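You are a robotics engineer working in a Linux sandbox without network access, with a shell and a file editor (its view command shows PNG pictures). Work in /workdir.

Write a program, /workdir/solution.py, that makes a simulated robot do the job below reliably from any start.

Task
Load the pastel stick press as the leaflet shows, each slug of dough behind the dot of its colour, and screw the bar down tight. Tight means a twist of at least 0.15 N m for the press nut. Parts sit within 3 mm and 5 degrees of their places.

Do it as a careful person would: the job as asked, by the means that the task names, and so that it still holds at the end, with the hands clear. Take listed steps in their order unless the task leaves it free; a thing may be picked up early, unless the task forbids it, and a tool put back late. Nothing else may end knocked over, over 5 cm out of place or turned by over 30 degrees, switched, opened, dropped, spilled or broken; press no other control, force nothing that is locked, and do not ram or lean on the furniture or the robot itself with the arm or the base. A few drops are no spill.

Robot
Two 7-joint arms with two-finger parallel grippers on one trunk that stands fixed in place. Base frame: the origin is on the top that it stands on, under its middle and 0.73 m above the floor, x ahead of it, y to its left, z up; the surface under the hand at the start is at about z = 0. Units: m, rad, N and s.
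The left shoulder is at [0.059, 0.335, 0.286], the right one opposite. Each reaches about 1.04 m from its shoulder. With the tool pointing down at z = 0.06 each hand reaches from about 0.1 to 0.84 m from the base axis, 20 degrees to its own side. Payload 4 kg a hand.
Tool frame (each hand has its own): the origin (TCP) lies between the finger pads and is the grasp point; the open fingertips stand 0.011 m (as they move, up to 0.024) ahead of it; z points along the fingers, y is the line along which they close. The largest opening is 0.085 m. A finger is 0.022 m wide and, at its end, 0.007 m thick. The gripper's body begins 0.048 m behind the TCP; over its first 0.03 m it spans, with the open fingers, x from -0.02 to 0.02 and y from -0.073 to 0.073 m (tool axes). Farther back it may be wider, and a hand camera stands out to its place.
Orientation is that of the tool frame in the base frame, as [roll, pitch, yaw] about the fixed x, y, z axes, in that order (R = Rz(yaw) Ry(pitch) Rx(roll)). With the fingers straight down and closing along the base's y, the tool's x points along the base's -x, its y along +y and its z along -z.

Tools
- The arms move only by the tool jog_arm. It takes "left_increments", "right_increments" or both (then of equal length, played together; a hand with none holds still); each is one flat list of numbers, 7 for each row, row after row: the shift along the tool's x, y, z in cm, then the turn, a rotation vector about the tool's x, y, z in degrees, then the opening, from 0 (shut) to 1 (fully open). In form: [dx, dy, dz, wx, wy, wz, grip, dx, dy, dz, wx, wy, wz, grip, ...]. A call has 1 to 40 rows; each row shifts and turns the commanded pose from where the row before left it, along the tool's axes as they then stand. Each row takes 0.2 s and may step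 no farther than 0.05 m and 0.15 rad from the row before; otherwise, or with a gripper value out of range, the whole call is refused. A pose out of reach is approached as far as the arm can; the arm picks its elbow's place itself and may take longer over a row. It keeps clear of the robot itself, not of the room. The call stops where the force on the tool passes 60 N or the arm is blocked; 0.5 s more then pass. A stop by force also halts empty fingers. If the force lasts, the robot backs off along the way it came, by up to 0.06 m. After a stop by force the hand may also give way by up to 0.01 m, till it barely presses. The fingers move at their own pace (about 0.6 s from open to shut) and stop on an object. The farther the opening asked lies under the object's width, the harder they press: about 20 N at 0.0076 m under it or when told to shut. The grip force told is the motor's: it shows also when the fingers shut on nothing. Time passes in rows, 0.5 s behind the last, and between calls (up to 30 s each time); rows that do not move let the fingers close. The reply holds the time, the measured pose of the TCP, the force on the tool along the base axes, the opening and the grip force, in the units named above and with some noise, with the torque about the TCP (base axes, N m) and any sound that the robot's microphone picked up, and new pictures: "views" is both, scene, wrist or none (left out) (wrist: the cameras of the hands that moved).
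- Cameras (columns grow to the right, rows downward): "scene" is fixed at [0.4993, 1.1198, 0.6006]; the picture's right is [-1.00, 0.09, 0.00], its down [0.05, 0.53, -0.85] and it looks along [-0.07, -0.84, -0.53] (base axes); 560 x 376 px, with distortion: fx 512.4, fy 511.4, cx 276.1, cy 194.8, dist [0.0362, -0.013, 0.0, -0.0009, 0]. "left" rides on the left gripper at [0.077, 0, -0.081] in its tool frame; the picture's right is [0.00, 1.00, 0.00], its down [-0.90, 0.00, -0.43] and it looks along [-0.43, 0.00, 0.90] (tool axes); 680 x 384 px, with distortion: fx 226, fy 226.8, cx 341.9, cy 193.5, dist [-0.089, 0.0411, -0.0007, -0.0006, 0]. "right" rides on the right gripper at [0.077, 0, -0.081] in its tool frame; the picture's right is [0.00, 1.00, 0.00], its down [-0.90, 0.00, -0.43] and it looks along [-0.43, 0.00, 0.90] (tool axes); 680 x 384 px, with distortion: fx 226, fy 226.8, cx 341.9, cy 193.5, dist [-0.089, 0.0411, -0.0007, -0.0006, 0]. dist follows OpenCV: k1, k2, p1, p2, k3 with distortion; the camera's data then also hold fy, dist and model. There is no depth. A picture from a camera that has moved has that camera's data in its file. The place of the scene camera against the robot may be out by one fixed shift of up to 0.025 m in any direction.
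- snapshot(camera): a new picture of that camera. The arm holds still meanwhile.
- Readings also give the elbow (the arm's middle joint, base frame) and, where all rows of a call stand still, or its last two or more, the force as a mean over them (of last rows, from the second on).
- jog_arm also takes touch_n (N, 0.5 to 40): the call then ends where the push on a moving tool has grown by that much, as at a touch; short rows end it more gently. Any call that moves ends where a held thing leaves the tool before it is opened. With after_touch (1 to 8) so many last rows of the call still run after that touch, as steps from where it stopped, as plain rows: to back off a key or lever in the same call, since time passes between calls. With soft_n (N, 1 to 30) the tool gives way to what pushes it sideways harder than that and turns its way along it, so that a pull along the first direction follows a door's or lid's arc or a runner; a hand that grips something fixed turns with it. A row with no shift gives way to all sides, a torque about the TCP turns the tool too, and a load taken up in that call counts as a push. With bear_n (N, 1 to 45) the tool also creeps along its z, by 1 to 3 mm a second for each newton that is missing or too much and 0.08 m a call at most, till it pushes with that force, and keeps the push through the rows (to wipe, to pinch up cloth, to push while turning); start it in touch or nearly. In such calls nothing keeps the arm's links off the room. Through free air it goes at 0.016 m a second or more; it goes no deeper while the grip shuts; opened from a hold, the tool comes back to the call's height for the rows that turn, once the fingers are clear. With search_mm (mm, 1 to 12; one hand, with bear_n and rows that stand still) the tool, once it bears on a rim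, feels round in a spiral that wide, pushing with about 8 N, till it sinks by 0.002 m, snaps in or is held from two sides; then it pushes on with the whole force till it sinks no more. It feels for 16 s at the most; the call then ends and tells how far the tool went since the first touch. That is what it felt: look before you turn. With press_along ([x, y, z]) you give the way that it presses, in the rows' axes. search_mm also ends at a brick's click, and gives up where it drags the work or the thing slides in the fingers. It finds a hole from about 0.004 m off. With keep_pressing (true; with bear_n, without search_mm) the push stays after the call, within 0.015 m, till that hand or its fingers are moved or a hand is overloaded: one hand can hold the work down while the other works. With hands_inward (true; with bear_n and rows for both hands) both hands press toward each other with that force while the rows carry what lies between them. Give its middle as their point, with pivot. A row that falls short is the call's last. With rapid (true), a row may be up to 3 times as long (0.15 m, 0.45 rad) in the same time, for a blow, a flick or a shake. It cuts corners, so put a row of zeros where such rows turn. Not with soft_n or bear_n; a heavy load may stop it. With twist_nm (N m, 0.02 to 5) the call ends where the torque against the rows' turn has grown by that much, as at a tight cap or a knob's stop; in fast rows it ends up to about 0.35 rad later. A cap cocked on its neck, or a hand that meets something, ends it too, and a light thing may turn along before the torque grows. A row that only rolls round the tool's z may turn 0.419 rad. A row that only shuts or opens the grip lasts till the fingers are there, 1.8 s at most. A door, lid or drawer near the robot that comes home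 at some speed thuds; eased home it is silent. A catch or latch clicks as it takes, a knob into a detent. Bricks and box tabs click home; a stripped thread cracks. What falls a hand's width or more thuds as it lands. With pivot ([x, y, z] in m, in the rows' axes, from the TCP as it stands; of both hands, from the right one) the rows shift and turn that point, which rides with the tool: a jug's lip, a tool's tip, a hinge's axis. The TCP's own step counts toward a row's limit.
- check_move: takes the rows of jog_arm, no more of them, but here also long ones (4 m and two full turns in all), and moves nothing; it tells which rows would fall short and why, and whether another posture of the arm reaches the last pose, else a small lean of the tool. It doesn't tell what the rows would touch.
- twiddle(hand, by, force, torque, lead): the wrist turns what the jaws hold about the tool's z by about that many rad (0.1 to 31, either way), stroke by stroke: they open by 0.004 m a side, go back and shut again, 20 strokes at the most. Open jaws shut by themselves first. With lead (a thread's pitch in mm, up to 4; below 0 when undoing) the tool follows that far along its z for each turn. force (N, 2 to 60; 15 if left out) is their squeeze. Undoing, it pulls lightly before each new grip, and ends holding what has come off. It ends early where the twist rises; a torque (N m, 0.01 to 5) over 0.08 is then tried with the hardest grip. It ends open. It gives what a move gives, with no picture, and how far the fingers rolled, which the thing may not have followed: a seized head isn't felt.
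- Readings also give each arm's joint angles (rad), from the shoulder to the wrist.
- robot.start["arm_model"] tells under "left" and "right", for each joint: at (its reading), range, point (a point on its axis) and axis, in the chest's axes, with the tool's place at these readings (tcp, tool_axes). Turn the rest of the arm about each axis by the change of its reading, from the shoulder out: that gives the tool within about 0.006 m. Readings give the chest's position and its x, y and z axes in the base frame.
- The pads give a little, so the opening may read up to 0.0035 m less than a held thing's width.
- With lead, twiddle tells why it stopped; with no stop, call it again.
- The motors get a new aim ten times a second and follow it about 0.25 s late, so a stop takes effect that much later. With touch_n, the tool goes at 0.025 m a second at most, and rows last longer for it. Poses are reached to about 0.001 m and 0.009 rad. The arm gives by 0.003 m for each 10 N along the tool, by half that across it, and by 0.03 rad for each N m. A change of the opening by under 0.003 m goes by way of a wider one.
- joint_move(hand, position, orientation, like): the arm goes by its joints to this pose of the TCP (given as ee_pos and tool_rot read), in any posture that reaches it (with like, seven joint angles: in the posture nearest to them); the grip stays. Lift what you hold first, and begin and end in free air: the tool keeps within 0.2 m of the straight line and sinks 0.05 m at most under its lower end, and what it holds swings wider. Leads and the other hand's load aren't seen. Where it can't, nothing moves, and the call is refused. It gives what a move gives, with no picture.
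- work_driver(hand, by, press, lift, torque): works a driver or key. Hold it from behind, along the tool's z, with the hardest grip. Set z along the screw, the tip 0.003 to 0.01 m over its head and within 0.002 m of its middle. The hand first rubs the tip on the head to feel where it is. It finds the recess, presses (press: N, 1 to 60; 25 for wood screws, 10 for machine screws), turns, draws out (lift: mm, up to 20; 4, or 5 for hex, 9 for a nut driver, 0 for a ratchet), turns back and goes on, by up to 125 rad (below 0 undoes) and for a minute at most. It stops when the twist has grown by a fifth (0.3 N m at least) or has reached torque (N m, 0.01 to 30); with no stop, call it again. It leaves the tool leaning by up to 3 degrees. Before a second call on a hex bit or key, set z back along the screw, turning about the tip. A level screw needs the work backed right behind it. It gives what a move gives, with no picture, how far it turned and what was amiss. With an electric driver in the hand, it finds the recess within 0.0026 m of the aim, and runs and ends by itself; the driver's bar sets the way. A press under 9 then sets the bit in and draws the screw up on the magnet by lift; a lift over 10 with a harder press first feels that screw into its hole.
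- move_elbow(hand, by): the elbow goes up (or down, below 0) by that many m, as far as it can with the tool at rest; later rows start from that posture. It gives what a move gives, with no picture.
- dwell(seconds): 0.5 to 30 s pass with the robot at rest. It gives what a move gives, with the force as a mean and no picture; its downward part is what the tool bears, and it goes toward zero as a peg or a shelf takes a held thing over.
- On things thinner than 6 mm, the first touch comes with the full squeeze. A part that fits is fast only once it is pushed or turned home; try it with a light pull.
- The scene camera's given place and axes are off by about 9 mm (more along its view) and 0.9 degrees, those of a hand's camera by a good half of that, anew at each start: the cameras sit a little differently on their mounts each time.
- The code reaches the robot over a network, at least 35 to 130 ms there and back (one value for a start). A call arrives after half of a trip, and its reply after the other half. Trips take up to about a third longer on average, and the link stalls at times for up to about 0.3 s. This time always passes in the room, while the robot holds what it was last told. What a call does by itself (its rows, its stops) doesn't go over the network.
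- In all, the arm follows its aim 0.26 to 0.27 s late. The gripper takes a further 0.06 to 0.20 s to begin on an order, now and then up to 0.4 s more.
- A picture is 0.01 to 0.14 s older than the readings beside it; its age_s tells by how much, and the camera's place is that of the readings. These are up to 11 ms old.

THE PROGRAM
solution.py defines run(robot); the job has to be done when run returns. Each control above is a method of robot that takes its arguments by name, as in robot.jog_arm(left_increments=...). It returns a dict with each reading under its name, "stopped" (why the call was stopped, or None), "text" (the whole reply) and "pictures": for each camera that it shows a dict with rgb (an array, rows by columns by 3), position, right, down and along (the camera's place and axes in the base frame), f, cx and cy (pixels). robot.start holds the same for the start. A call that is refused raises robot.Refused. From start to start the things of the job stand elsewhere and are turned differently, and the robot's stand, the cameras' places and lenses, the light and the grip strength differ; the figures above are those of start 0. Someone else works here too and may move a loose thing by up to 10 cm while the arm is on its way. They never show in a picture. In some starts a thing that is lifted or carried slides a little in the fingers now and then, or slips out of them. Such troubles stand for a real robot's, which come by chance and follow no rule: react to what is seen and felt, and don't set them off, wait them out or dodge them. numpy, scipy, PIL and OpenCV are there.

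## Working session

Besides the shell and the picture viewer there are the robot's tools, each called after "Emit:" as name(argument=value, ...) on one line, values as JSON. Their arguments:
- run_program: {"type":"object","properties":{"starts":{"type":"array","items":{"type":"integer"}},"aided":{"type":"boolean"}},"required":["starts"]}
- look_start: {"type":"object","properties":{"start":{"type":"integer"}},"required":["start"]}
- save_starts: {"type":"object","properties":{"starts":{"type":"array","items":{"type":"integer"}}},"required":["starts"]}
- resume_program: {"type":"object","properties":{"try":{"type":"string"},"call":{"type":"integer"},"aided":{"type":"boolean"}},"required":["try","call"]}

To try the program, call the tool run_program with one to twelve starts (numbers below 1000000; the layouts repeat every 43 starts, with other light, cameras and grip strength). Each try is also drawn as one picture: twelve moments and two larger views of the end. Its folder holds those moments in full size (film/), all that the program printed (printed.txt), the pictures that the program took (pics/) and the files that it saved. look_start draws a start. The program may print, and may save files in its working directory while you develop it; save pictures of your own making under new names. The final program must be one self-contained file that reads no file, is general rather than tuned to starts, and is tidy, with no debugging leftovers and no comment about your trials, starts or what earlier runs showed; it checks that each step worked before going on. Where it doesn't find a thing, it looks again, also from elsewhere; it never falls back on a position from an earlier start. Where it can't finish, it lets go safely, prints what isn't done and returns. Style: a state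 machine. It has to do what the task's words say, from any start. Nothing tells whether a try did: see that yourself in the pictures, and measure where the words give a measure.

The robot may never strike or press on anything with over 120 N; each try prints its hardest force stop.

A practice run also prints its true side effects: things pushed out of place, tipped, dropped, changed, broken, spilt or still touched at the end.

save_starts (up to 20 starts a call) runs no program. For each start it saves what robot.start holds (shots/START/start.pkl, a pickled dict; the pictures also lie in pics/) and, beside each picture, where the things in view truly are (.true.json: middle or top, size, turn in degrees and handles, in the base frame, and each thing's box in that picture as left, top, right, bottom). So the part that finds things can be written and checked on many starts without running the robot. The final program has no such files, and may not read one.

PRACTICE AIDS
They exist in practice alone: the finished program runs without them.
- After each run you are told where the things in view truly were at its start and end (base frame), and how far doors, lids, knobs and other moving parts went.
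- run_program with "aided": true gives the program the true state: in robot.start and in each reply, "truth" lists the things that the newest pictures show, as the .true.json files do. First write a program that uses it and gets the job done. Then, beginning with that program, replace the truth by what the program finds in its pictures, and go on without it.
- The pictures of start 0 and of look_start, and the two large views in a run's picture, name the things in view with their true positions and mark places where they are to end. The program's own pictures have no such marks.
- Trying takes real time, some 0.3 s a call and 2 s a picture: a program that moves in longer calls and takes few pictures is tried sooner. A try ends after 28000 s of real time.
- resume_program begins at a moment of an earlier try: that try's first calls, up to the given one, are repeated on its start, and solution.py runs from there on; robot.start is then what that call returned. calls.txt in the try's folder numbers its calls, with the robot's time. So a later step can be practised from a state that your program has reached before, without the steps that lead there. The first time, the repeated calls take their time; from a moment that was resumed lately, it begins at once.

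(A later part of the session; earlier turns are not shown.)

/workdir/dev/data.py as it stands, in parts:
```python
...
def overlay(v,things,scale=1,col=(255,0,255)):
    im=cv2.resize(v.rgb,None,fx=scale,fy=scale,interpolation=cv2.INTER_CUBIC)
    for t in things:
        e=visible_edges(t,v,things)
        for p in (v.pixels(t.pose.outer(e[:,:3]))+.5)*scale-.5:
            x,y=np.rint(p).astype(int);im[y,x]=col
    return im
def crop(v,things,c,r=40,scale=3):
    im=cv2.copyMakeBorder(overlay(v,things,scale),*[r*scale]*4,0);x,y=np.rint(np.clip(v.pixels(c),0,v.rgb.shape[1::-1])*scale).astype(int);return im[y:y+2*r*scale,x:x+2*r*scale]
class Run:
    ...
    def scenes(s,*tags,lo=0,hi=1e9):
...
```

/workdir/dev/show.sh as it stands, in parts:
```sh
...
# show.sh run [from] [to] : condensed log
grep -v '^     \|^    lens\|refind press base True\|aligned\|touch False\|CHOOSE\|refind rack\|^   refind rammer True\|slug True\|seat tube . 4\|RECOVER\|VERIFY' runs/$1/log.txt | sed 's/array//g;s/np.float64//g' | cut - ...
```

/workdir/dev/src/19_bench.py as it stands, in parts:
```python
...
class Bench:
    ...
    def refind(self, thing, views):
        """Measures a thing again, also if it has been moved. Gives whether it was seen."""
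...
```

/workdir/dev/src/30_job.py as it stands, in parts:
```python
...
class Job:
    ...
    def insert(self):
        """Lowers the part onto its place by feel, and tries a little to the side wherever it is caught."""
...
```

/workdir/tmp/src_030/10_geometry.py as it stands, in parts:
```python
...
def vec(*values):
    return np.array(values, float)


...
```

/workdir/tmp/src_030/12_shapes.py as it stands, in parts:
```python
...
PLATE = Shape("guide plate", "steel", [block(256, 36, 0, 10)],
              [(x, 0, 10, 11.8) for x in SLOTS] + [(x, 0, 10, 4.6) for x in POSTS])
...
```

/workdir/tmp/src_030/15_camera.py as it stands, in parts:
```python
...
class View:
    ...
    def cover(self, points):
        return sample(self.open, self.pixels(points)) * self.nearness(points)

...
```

Emit:
run_program(starts=[12,1,5,9,21,24,36], aided=true)

```text
start 12: the program ran to its end; ended at 1886 s after 480 calls; force stops 0; side effects: sp bar was dropped, not set down; picture: runs/032_start12/film.png
truly, at the start (base frame, m): press base middle [0.47, 0.403, 0.067], turned -137.0 degrees; mould tube middle [0.721, 0.548, 0.034], turned -135.0 degrees; pastel dough slug middle [0.637, 0.584, 0.024], turned -133.0 degrees; rammer middle [0.348, 0.414, 0.022], turned 57.0 degrees; mould tube middle [0.782, 0.402, 0.03], turned -93.0 degrees; pastel dough slug middle [0.55, 0.558, 0.024], turned -133.0 degrees; rammer middle [0.407, 0.458, 0.022], turned -169.0 degrees; mould tube middle [0.744, 0.581, 0.03], turned -144.0 degrees; pastel dough slug middle [0.585, 0.596, 0.024], turned -133.0 degrees; rammer middle [0.266, 0.455, 0.022], turned 126.0 degrees; mould tube middle [0.398, 0.524, 0.03], turned -145.0 degrees; pastel dough slug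 middle [0.621, 0.634, 0.024], turned -133.0 degrees; rammer middle [0.212, 0.159, 0.022], turned -86.0 degrees; mould tube middle [0.857, 0.392, 0.03], turned 149.0 degrees; pastel dough slug middle [0.601, 0.546, 0.024], turned -133.0 degrees; rammer middle [0.3, 0.057, 0.022], turned -87.0 degrees
truly, at the end (base frame, m): press base middle [0.47, 0.403, 0.067], turned -137.0 degrees; mould tube middle [0.721, 0.548, 0.034], turned -135.0 degrees; pastel dough slug middle [0.637, 0.584, 0.024], turned -133.0 degrees; rammer middle [0.348, 0.414, 0.022], turned 57.0 degrees; mould tube middle [0.782, 0.402, 0.03], turned -93.0 degrees; pastel dough slug middle [0.55, 0.558, 0.024], turned -133.0 degrees; rammer middle [0.407, 0.458, 0.022], turned -169.0 degrees; mould tube middle [0.744, 0.581, 0.03], turned -144.0 degrees; pastel dough slug middle [0.585, 0.596, 0.024], turned -133.0 degrees; rammer middle [0.266, 0.455, 0.022], turned 126.0 degrees; mould tube middle [0.398, 0.524, 0.03], turned -145.0 degrees; pastel dough slug middle [0.621, 0.634, 0.024], turned -133.0 degrees; rammer middle [0.212, 0.159, 0.022], turned -86.0 degrees; mould tube middle [0.857, 0.392, 0.03], turned 149.0 degrees; pastel dough slug middle [0.601, 0.546, 0.024], turned -133.0 degrees; rammer middle [0.3, 0.057, 0.022], turned -87.0 degrees
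insert: the bar has left the fingers
insert: the bar has left the fingers
insert: the bar has left the fingers
insert: the bar has left the fingers
insert: the bar has left the fingers
insert: the bar has left the fingers
insert: the bar has left the fingers
insert: the bar has left the fingers
insert: the bar has left the fingers
insert: the bar has left the fingers
insert: the bar has left the fingers
insert: the bar has left the fingers
insert: the bar has left the fingers
Not done: bar, tightening the nuts

start 1: the program ran to its end; ended at 823 s after 169 calls; force stops 0; side effects: none; picture: runs/032_start1/film.png
truly, at the start (base frame, m): press base middle [0.315, 0.406, 0.067], turned -48.0 degrees; mould tube middle [0.681, 0.356, 0.03], turned 138.0 degrees; pastel dough slug middle [0.583, 0.486, 0.024], turned -139.0 degrees; rammer middle [0.239, 0.19, 0.022], turned -133.0 degrees; mould tube middle [0.719, 0.383, 0.03], turned -69.0 degrees; pastel dough slug middle [0.493, 0.47, 0.024], turned -139.0 degrees; rammer middle [0.395, 0.097, 0.022], turned -162.0 degrees; mould tube middle [0.437, 0.66, 0.03], turned 152.0 degrees; pastel dough slug middle [0.533, 0.504, 0.024], turned -139.0 degrees; rammer middle [0.175, 0.168, 0.022], turned 45.0 degrees; mould tube middle [0.633, 0.292, 0.03], turned 153.0 degrees; pastel dough slug middle [0.572, 0.538, 0.024], turned -139.0 degrees; rammer middle [0.34, 0.239, 0.022], turned 87.0 degrees; mould tube middle [0.452, 0.412, 0.03], turned 116.0 degrees; pastel dough slug middle [0.543, 0.452, 0.024], turned -139.0 degrees; rammer middle [0.187, 0.389, 0.022], turned 14.0 degrees
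truly, at the end (base frame, m): press base middle [0.315, 0.406, 0.067], turned -48.0 degrees; mould tube middle [0.681, 0.356, 0.03], turned 138.0 degrees; pastel dough slug middle [0.583, 0.486, 0.024], turned -139.0 degrees; rammer middle [0.239, 0.19, 0.022], turned -133.0 degrees; mould tube middle [0.719, 0.383, 0.03], turned -69.0 degrees; pastel dough slug middle [0.493, 0.47, 0.024], turned -139.0 degrees; rammer middle [0.395, 0.097, 0.022], turned -162.0 degrees; mould tube middle [0.437, 0.66, 0.03], turned 152.0 degrees; pastel dough slug middle [0.533, 0.504, 0.024], turned -139.0 degrees; rammer middle [0.175, 0.168, 0.022], turned 45.0 degrees; mould tube middle [0.633, 0.292, 0.03], turned 153.0 degrees; pastel dough slug middle [0.572, 0.538, 0.024], turned -139.0 degrees; rammer middle [0.34, 0.239, 0.022], turned 87.0 degrees; mould tube middle [0.452, 0.412, 0.03], turned 116.0 degrees; pastel dough slug middle [0.543, 0.452, 0.024], turned -139.0 degrees; rammer middle [0.187, 0.389, 0.022], turned 14.0 degrees
insert: the guide plate has left the fingers
search: no guide plate is in view and in reach
search: no guide plate is in view and in reach
search: no guide plate is in view and in reach
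search: no guide plate is in view and in reach
search: no guide plate is in view and in reach
search: no guide plate is in view and in reach
Not done: guide plate, bar, tightening the nuts

start 5: the program ran to its end; ended at 2357 s after 626 calls; force stops 0; side effects: sp yoke was dropped, not set down; sp bar was dropped, not set down; picture: runs/032_start5/film.png
truly, at the start (base frame, m): press base middle [0.693, -0.428, 0.067], turned -141.0 degrees; mould tube middle [0.598, -0.79, 0.03], turned -18.0 degrees; pastel dough slug middle [0.714, -0.666, 0.024], turned 132.0 degrees; rammer middle [0.205, -0.369, 0.022], turned -49.0 degrees; mould tube middle [0.532, -0.404, 0.03], turned 120.0 degrees; pastel dough slug middle [0.696, -0.577, 0.024], turned 132.0 degrees; rammer middle [0.283, -0.186, 0.022], turned 30.0 degrees; mould tube middle [0.553, -0.757, 0.03], turned 129.0 degrees; pastel dough slug middle [0.731, -0.616, 0.024], turned 132.0 degrees; rammer middle [0.215, -0.264, 0.022], turned 66.0 degrees; mould tube middle [0.602, -0.698, 0.034], turned 135.0 degrees; pastel dough slug middle [0.766, -0.655, 0.024], turned 132.0 degrees; rammer middle [0.582, -0.261, 0.022], turned -38.0 degrees; mould tube middle [0.776, -0.491, 0.03], turned -90.0 degrees; pastel dough slug middle [0.679, -0.627, 0.024], turned 132.0 degrees; rammer middle [0.239, -0.524, 0.022], turned 60.0 degrees
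truly, at the end (base frame, m): press base middle [0.693, -0.428, 0.067], turned -141.0 degrees; mould tube middle [0.598, -0.79, 0.03], turned -18.0 degrees; pastel dough slug middle [0.714, -0.666, 0.024], turned 132.0 degrees; rammer middle [0.205, -0.369, 0.022], turned -49.0 degrees; mould tube middle [0.505, -0.361, 0.011], turned 26.0 degrees; pastel dough slug middle [0.696, -0.577, 0.024], turned 132.0 degrees; rammer middle [0.283, -0.186, 0.022], turned 30.0 degrees; mould tube middle [0.553, -0.757, 0.03], turned 129.0 degrees; pastel dough slug middle [0.731, -0.616, 0.024], turned 132.0 degrees; rammer middle [0.215, -0.264, 0.022], turned 66.0 degrees; mould tube middle [0.602, -0.698, 0.034], turned 135.0 degrees; pastel dough slug middle [0.766, -0.655, 0.024], turned 132.0 degrees; rammer middle [0.582, -0.261, 0.022], turned -38.0 degrees; mould tube middle [0.776, -0.491, 0.03], turned -90.0 degrees; pastel dough slug middle [0.679, -0.627, 0.024], turned 132.0 degrees; rammer middle [0.239, -0.524, 0.022], turned 60.0 degrees
insert: the guide plate has left the fingers
insert: the guide plate has left the fingers
insert: the guide plate has left the fingers
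insert: the guide plate has left the fingers
insert: the bar has left the fingers
insert: the bar has left the fingers
insert: the bar has left the fingers
insert: the bar has left the fingers
insert: the bar has left the fingers
insert: the bar has left the fingers
insert: the bar has left the fingers
insert: the bar has left the fingers
insert: the bar has left the fingers
insert: the bar has left the fingers
insert: the bar has left the fingers
insert: the bar has left the fingers
insert: the bar has left the fingers
Not done: bar, tightening the nuts

start 9: the program ran to its end; ended at 2143 s after 543 calls; force stops 0; side effects: sp bar was dropped, not set down; picture: runs/032_start9/film.png
truly, at the start (base frame, m): press base middle [0.466, 0.418, 0.067], turned -139.0 degrees; mould tube middle [0.757, 0.566, 0.03], turned 176.0 degrees; pastel dough slug middle [0.657, 0.575, 0.024], turned -135.0 degrees; rammer middle [0.366, 0.078, 0.022], turned 122.0 degrees; mould tube middle [0.751, 0.401, 0.03], turned 152.0 degrees; pastel dough slug middle [0.569, 0.552, 0.024], turned -135.0 degrees; rammer middle [0.297, 0.436, 0.022], turned 45.0 degrees; mould tube middle [0.368, 0.464, 0.03], turned 87.0 degrees; pastel dough slug middle [0.606, 0.589, 0.024], turned -135.0 degrees; rammer middle [0.261, 0.338, 0.022], turned -159.0 degrees; mould tube middle [0.792, 0.486, 0.03], turned -157.0 degrees; pastel dough slug middle [0.643, 0.626, 0.024], turned -135.0 degrees; rammer middle [0.307, 0.082, 0.022], turned -112.0 degrees; mould tube middle [0.504, 0.605, 0.03], turned 11.0 degrees; pastel dough slug middle [0.62, 0.538, 0.024], turned -135.0 degrees; rammer middle [0.459, 0.138, 0.022], turned -39.0 degrees
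truly, at the end (base frame, m): press base middle [0.466, 0.418, 0.067], turned -139.0 degrees; mould tube middle [0.757, 0.566, 0.03], turned 176.0 degrees; pastel dough slug middle [0.657, 0.575, 0.024], turned -135.0 degrees; rammer middle [0.366, 0.078, 0.022], turned 122.0 degrees; mould tube middle [0.751, 0.401, 0.03], turned 152.0 degrees; pastel dough slug middle [0.569, 0.552, 0.024], turned -135.0 degrees; rammer middle [0.297, 0.436, 0.022], turned 45.0 degrees; mould tube middle [0.368, 0.464, 0.03], turned 87.0 degrees; pastel dough slug middle [0.606, 0.589, 0.024], turned -135.0 degrees; rammer middle [0.261, 0.338, 0.022], turned -159.0 degrees; mould tube middle [0.792, 0.486, 0.03], turned -157.0 degrees; pastel dough slug middle [0.643, 0.626, 0.024], turned -135.0 degrees; rammer middle [0.307, 0.082, 0.022], turned -112.0 degrees; mould tube middle [0.504, 0.605, 0.03], turned 11.0 degrees; pastel dough slug middle [0.62, 0.538, 0.024], turned -135.0 degrees; rammer middle [0.459, 0.138, 0.022], turned -39.0 degrees
insert: the guide plate has left the fingers
insert: the guide plate has left the fingers
insert: the guide plate has left the fingers
insert: the guide plate has left the fingers
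insert: the bar has left the fingers
insert: the bar has left the fingers
insert: the bar has left the fingers
insert: the bar has left the fingers
insert: the bar has left the fingers
insert: the bar has left the fingers
insert: the bar has left the fingers
insert: the bar has left the fingers
insert: the bar has left the fingers
insert: the bar has left the fingers
Not done: bar, tightening the nuts

start 21: the program ran to its end; ended at 2151 s after 558 calls; force stops 0; side effects: sp bar was dropped, not set down; sp yoke was dropped, not set down; picture: runs/032_start21/film.png
truly, at the start (base frame, m): press base middle [0.428, 0.442, 0.067], turned -135.0 degrees; mould tube middle [0.722, 0.602, 0.03], turned 153.0 degrees; pastel dough slug middle [0.624, 0.595, 0.024], turned -136.0 degrees; rammer middle [0.39, 0.162, 0.022], turned 94.0 degrees; mould tube middle [0.699, 0.532, 0.034], turned -135.0 degrees; pastel dough slug middle [0.536, 0.573, 0.024], turned -136.0 degrees; rammer middle [0.148, 0.167, 0.022], turned 85.0 degrees; mould tube middle [0.752, 0.419, 0.03], turned -132.0 degrees; pastel dough slug middle [0.574, 0.609, 0.024], turned -136.0 degrees; rammer middle [0.165, 0.252, 0.022], turned -134.0 degrees; mould tube middle [0.684, 0.438, 0.03], turned 107.0 degrees; pastel dough slug middle [0.611, 0.646, 0.024], turned -136.0 degrees; rammer middle [0.249, 0.332, 0.022], turned -95.0 degrees; mould tube middle [0.491, 0.784, 0.03], turned 14.0 degrees; pastel dough slug middle [0.587, 0.558, 0.024], turned -136.0 degrees; rammer middle [0.366, 0.599, 0.022], turned -172.0 degrees
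truly, at the end (base frame, m): press base middle [0.428, 0.442, 0.067], turned -135.0 degrees; mould tube middle [0.722, 0.602, 0.03], turned 153.0 degrees; pastel dough slug middle [0.624, 0.595, 0.024], turned -136.0 degrees; rammer middle [0.39, 0.162, 0.022], turned 94.0 degrees; mould tube middle [0.699, 0.532, 0.034], turned -135.0 degrees; pastel dough slug middle [0.536, 0.573, 0.024], turned -136.0 degrees; rammer middle [0.148, 0.167, 0.022], turned 85.0 degrees; mould tube middle [0.752, 0.419, 0.03], turned -132.0 degrees; pastel dough slug middle [0.574, 0.609, 0.024], turned -136.0 degrees; rammer middle [0.165, 0.252, 0.022], turned -134.0 degrees; mould tube middle [0.684, 0.438, 0.03], turned 107.0 degrees; pastel dough slug middle [0.611, 0.646, 0.024], turned -136.0 degrees; rammer middle [0.249, 0.332, 0.022], turned -95.0 degrees; mould tube middle [0.491, 0.784, 0.03], turned 14.0 degrees; pastel dough slug middle [0.587, 0.558, 0.024], turned -136.0 degrees; rammer middle [0.366, 0.599, 0.022], turned -172.0 degrees
insert: the guide plate has left the fingers
insert: the guide plate has left the fingers
insert: the guide plate has left the fingers
insert: the guide plate has left the fingers
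insert: the bar has left the fingers
insert: the bar has left the fingers
insert: the bar has left the fingers
locate: the bar needs another approach
insert: the bar has left the fingers
insert: the bar has left the fingers
insert: the bar has left the fingers
insert: the bar has left the fingers
insert: the bar has left the fingers
insert: the bar has left the fingers
insert: the bar has left the fingers
Not done: bar, tightening the nuts

start 24: the program ran to its end; ended at 2246 s after 542 calls; force stops 0; side effects: sp yoke was dropped, not set down; sp bar was dropped, not set down; picture: runs/032_start24/film.png
truly, at the start (base frame, m): press base middle [0.278, 0.442, 0.067], turned -128.0 degrees; mould tube middle [0.765, 0.56, 0.03], turned -92.0 degrees; pastel dough slug middle [0.661, 0.581, 0.024], turned -142.0 degrees; rammer middle [0.495, 0.35, 0.022], turned 59.0 degrees; mould tube middle [0.534, 0.684, 0.03], turned 26.0 degrees; pastel dough slug middle [0.571, 0.569, 0.024], turned -142.0 degrees; rammer middle [0.424, 0.461, 0.022], turned -51.0 degrees; mould tube middle [0.788, 0.489, 0.03], turned -92.0 degrees; pastel dough slug middle [0.612, 0.601, 0.024], turned -142.0 degrees; rammer middle [0.465, 0.409, 0.022], turned 38.0 degrees; mould tube middle [0.692, 0.361, 0.03], turned 150.0 degrees; pastel dough slug middle [0.653, 0.633, 0.024], turned -142.0 degrees; rammer middle [0.412, 0.012, 0.022], turned 10.0 degrees; mould tube middle [0.427, 0.389, 0.03], turned 49.0 degrees; pastel dough slug middle [0.619, 0.549, 0.024], turned -142.0 degrees; rammer middle [0.463, 0.104, 0.022], turned 111.0 degrees
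truly, at the end (base frame, m): press base middle [0.278, 0.442, 0.067], turned -128.0 degrees; mould tube middle [0.765, 0.56, 0.03], turned -92.0 degrees; pastel dough slug middle [0.661, 0.581, 0.024], turned -142.0 degrees; rammer middle [0.421, 0.048, 0.01], turned 110.0 degrees; mould tube middle [0.534, 0.684, 0.03], turned 26.0 degrees; pastel dough slug middle [0.571, 0.569, 0.024], turned -142.0 degrees; rammer middle [0.543, 0.453, 0.01], turned 94.0 degrees; mould tube middle [0.788, 0.489, 0.03], turned -92.0 degrees; pastel dough slug middle [0.612, 0.601, 0.024], turned -142.0 degrees; rammer middle [0.478, 0.41, 0.01], turned 118.0 degrees; mould tube middle [0.692, 0.361, 0.03], turned 150.0 degrees; pastel dough slug middle [0.653, 0.633, 0.024], turned -142.0 degrees; rammer middle [0.412, 0.012, 0.022], turned 10.0 degrees; mould tube middle [0.465, 0.371, 0.011], turned -126.0 degrees; pastel dough slug middle [0.619, 0.549, 0.024], turned -142.0 degrees; rammer middle [0.463, 0.104, 0.022], turned 111.0 degrees
insert: the guide plate has left the fingers
insert: the guide plate has left the fingers
insert: the guide plate has left the fingers
insert: the guide plate has left the fingers
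insert: the bar has left the fingers
insert: the bar has left the fingers
insert: the bar has left the fingers
insert: the bar has left the fingers
insert: the bar has left the fingers
insert: the bar has left the fingers
insert: the bar has left the fingers
insert: the bar has left the fingers
insert: the bar has left the fingers
insert: the bar has left the fingers
insert: the bar has left the fingers
Not done: bar, tightening the nuts

start 36: the program ran to its end; ended at 2753 s after 788 calls; force stops 0; side effects: sp yoke was dropped, not set down; sp bar was dropped, not set down; picture: runs/032_start36/film.png
truly, at the start (base frame, m): press base middle [0.644, -0.357, 0.067], turned 47.0 degrees; mould tube middle [0.741, -0.375, 0.03], turned -101.0 degrees; pastel dough slug middle [0.65, -0.6, 0.024], turned 138.0 degrees; rammer middle [0.212, -0.363, 0.022], turned -61.0 degrees; mould tube middle [0.529, -0.488, 0.03], turned 66.0 degrees; pastel dough slug middle [0.623, -0.513, 0.024], turned 138.0 degrees; rammer middle [0.131, -0.385, 0.022], turned -6.0 degrees; mould tube middle [0.676, -0.488, 0.03], turned 47.0 degrees; pastel dough slug middle [0.662, -0.548, 0.024], turned 138.0 degrees; rammer middle [0.179, -0.164, 0.022], turned -1.0 degrees; mould tube middle [0.391, -0.311, 0.03], turned -49.0 degrees; pastel dough slug middle [0.7, -0.583, 0.024], turned 138.0 degrees; rammer middle [0.531, -0.208, 0.022], turned -96.0 degrees; mould tube middle [0.512, -0.754, 0.03], turned 7.0 degrees; pastel dough slug middle [0.611, -0.565, 0.024], turned 138.0 degrees; rammer middle [0.261, -0.121, 0.022], turned -5.0 degrees
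truly, at the end (base frame, m): press base middle [0.644, -0.357, 0.067], turned 47.0 degrees; mould tube middle [0.741, -0.375, 0.03], turned -101.0 degrees; pastel dough slug middle [0.65, -0.6, 0.024], turned 138.0 degrees; rammer middle [0.212, -0.363, 0.022], turned -61.0 degrees; mould tube middle [0.529, -0.488, 0.03], turned 66.0 degrees; pastel dough slug middle [0.623, -0.513, 0.024], turned 138.0 degrees; rammer middle [0.131, -0.385, 0.022], turned -6.0 degrees; mould tube middle [0.676, -0.488, 0.03], turned 47.0 degrees; pastel dough slug middle [0.662, -0.548, 0.024], turned 138.0 degrees; rammer middle [0.179, -0.164, 0.022], turned -1.0 degrees; mould tube middle [0.39, -0.311, 0.03], turned -50.0 degrees; pastel dough slug middle [0.7, -0.583, 0.024], turned 138.0 degrees; rammer middle [0.531, -0.208, 0.022], turned -96.0 degrees; mould tube middle [0.512, -0.754, 0.03], turned 7.0 degrees; pastel dough slug middle [0.611, -0.565, 0.024], turned 138.0 degrees; rammer middle [0.261, -0.121, 0.022], turned -5.0 degrees
insert: the guide plate has left the fingers
insert: the guide plate has left the fingers
locate: the guide plate needs another approach
insert: the guide plate has left the fingers
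insert: the guide plate has left the fingers
insert: the bar has left the fingers
insert: the bar has left the fingers
insert: the bar has left the fingers
insert: the bar has left the fingers
insert: the bar has left the fingers
insert: the bar has left the fingers
insert: the bar has left the fingers
insert: the bar has left the fingers
insert: the bar has left the fingers
insert: the bar has left the fingers
insert: the bar has left the fingers
insert: the bar has left the fingers
insert: the bar has left the fingers
insert: the bar has left the fingers
insert: the bar has left the fingers
insert: the bar has left the fingers
insert: the bar has left the fingers
insert: the bar has left the fingers
Not done: bar, tightening the nuts
```

```bash
cd /workdir; grep -ac STAGED runs/032_*/log.txt; for s in 1; do echo "== $s"; grep -a 'FORCED\|!!!\|^     bar\|^     guide\|refind bar\|refind guide\|plan \|END\|DOUBT' runs/032_start$s/log.txt | grep -v 'has left' | sed 's/array//g;s/np.float64//g' | cut -c1-130 | head -20; done; grep -a -B3 -A12 STAGED runs/032_start12/log.txt | cut -c1-140 | head -40
cat > tmp/a.py <<'EOF'
import sys;sys.path.insert(0,'dev')
from data import *
R=Run('032_start1')
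o=[o for o in R.scenes('refind',lo=60,hi=100) if o.part.shape is PLATE][-1]
o.bench.refind(o.part,o.views)
ims=[overlay(v,[o.part]) for v in o.views[:4]]
cv2.imwrite('tmp/a.png',np.vstack([np.hstack(ims[i:i+2]) for i in range(0,4,2)])[...,::-1])
EOF
python3 tmp/a.py
```

```text
runs/032_start1/log.txt:0
runs/032_start12/log.txt:0
runs/032_start21/log.txt:1
runs/032_start24/log.txt:0
runs/032_start36/log.txt:0
runs/032_start5/log.txt:1
runs/032_start9/log.txt:1
== 1
     bar [501.3 226.7   7. ] 0.65  
     guide plate [446.8 265.6   5. ] 0.61  
     bar [501.3 226.7   7. ] 0.65  
     guide plate [446.8 265.6   5. ] 0.61  
   refind guide plate True [447.1 266.4   5. ] 0.67 
   refind bar True [501.2 227.2   7. ] 0.68 
   plan left [468.  287.9  25. ] pitch 0 open 60.0 cost 10 
   FORCED DROP guide plate 7 44 [433.8 296.9 179.4]
     bar [501.  226.8   7. ] 0.66  
!!! [69] search guide plate: no guide plate is in view and in reach
     bar [501.  226.8   7. ] 0.65  
     guide plate [837.1 166.  100.4] 0.43 [ 0.7 -0.4  0.6] 
   refind guide plate False [837.1 166.  100.4] 0.0 
!!! [90] search guide plate: no guide plate is in view and in reach
     bar [501.1 226.5   7. ] 0.66  
!!! [112] search guide plate: no guide plate is in view and in reach
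     bar [501.2 226.7   7. ] 0.65  
     guide plate [ 482.4 -188.2   78.2] 0.35 [ 0.6 -0.2  0.8] 
   refind guide plate True [ 494.5 -240.6   91. ] 0.69 
!!! [131] search guide plate: no guide plate is in view and in reachTraceback (most recent call last):
  File "/workdir/tmp/a.py", line 7, in <module>
    cv2.imwrite('tmp/a.png',np.vstack([np.hstack(ims[i:i+2]) for i in range(0,4,2)])[...,::-1])
                                       ~~~~~~~~~^^^^^^^^^^^^
    return _nx.concatenate(arrs, 1, dtype=dtype, casting=casting)
           ~~~~~~~~~~~~~~~^^^^^^^^^^^^^^^^^^^^^^^^^^^^^^^^^^^^^^^
ValueError: need at least one array to concatenate
```

View /workdir/tmp/a.png

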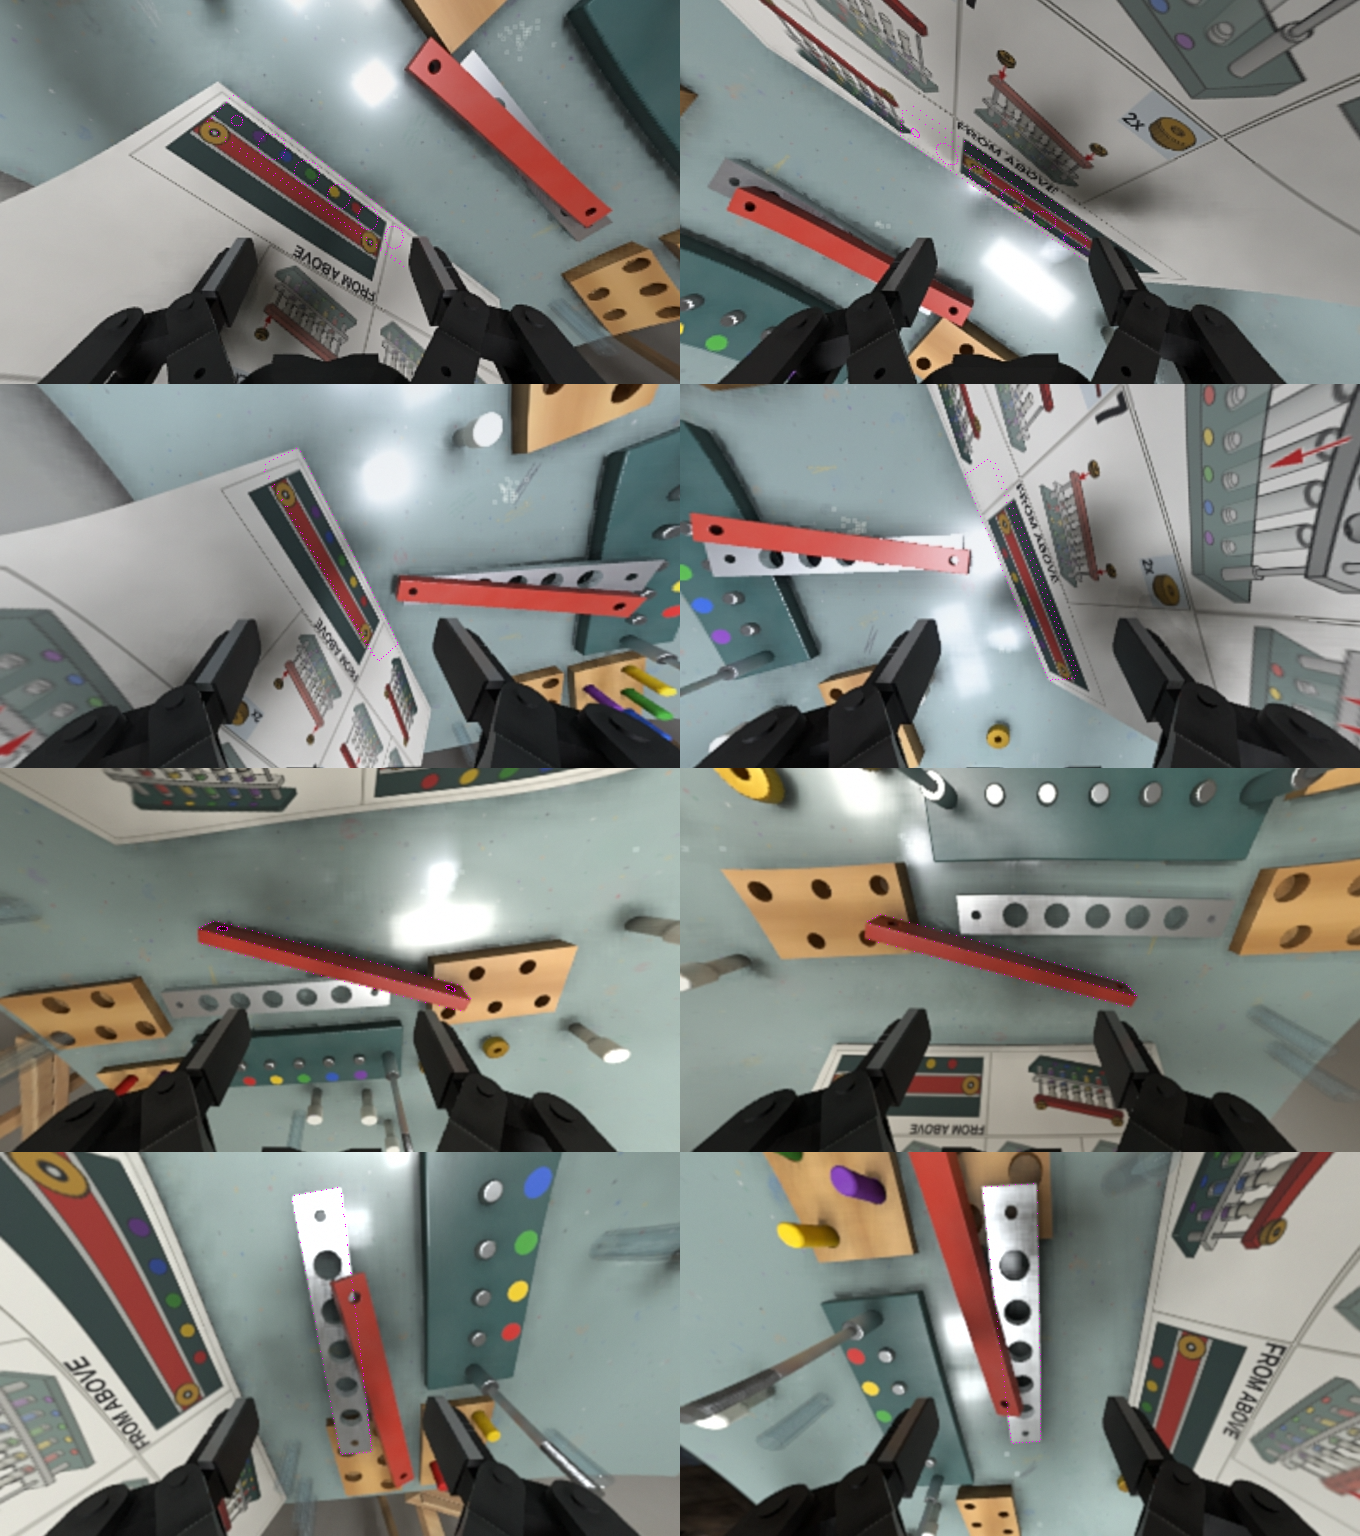

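```bash
cd /workdir; for s in 21 5 9; do grep -a -B2 -A14 STAGED runs/032_start$s/log.txt | grep -av 'CHOOSE\|rack' | cut -c1-120; echo; done
cat > tmp/a.py <<'EOF'
import sys;sys.path.insert(0,'dev')
from data import *
R=Run('032_start1')
o=[o for o in R.scenes('stock',lo=60,hi=75)][-1]
c=vec(430,300,20);V=sorted(o.views,key=lambda v:-v.cover(c))[:6]
ims=[crop(v,[],c,110,2) for v in V]
cv2.imwrite('tmp/a.png',np.vstack([np.hstack(ims[i:i+3]) for i in range(0,6,3)])[...,::-1])
EOF
python3 tmp/a.py
```

```text
[507 1950s r2277] LOCATE bar
   refind bar True [473.6 328.   44.2] 0.64 
   plan left [477.7 322.7  70.7] pitch 14 open 38.0 cost 38 STAGED
[510 1989s r2291] PICK bar
   touch False [-0.5 -0.4  1.1] foot None F [-0.4, 0.4, -0.1]
   held gap 14.0 [-0.1 -7.  28.6] 
[516 1999s r2296] SET_DOWN bar
   touch True [ 0.2 -0.2 11.5] foot 13.2 F [-1.5, -1.0, -2.3]
   touch True [ 0.3 -0.1 11.3] foot 13.0 F [0.3, -0.5, -2.3]
[521 2014s r2305] LOCATE bar
   refind bar True [522.6 353.7   7. ] 0.69 
   plan left [522.6 353.7  26.6] pitch 0 open 50.0 cost 6 
[526 2028s r2314] PICK bar
   touch False [ 0.1 -0.3  0.7] foot None F [-0.1, -0.4, -1.1]
   held gap 26.1 [ 0.4  0.  27.4] 
[532 2038s r2319] INSERT bar

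   refind bar True [ 651.4 -303.    13.5] 0.66 
   refind rammer True [ 577.4 -257.4   48.1] 0.53 err[-4.6  3.6 26.1]
   plan right [ 648.4 -304.7   40.5] pitch -12 open 38.0 cost 40 STAGED
[445 1681s r1895] PICK bar
   touch False [-0.5 -0.6 -0.2] foot None F [-0.2, 0.6, -0.2]
   held gap 14.1 [ 1.6 -7.  27.2] 
[451 1692s r1900] SET_DOWN bar
   touch True [0.2 0.2 9.1] foot 10.8 F [0.0, 0.2, -2.3]
[455 1706s r1909] LOCATE bar
   refind bar True [ 661.  -328.4    7. ] 0.7 
   plan right [ 661.  -328.4   26.6] pitch 0 open 50.0 cost 6 
[460 1721s r1916] PICK bar
   touch False [-0.2  0.3  0.1] foot None F [-0.5, 0.3, -0.2]
   held gap 26.1 [-0.1  0.  26.7] 
[466 1732s r1921] INSERT bar
  [467 jog_arm] ['heard: thud']

[285 1111s r1484] LOCATE bar
   refind bar True [547.5 305.9  40.8] 0.63 
   plan left [551.4 300.4  67.3] pitch -13 open 38.0 cost 37 STAGED
[288 1154s r1500] PICK bar
   touch False [-0.4  0.3 -1. ] foot None F [1.4, -0.3, 0.3]
   held gap 14.1 [ 0.3  7.  26.3] 
[294 1164s r1505] SET_DOWN bar
   touch True [-0.5  1.4  9.2] foot 10.9 F [0.4, 0.2, -2.2]
[298 1174s r1511] LOCATE bar
   refind bar True [544.1 324.8   7. ] 0.67 
   plan left [544.1 324.8  26.6] pitch 0 open 50.0 cost 6 
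[303 1187s r1520] PICK bar
   touch False [ 0.4 -0.3 -0.6] foot None F [0.3, -0.7, 0.6]
   held gap 25.9 [-0.1  0.  26.2] 
[309 1199s r1526] INSERT bar
  [310 jog_arm] ['heard: thud']
```

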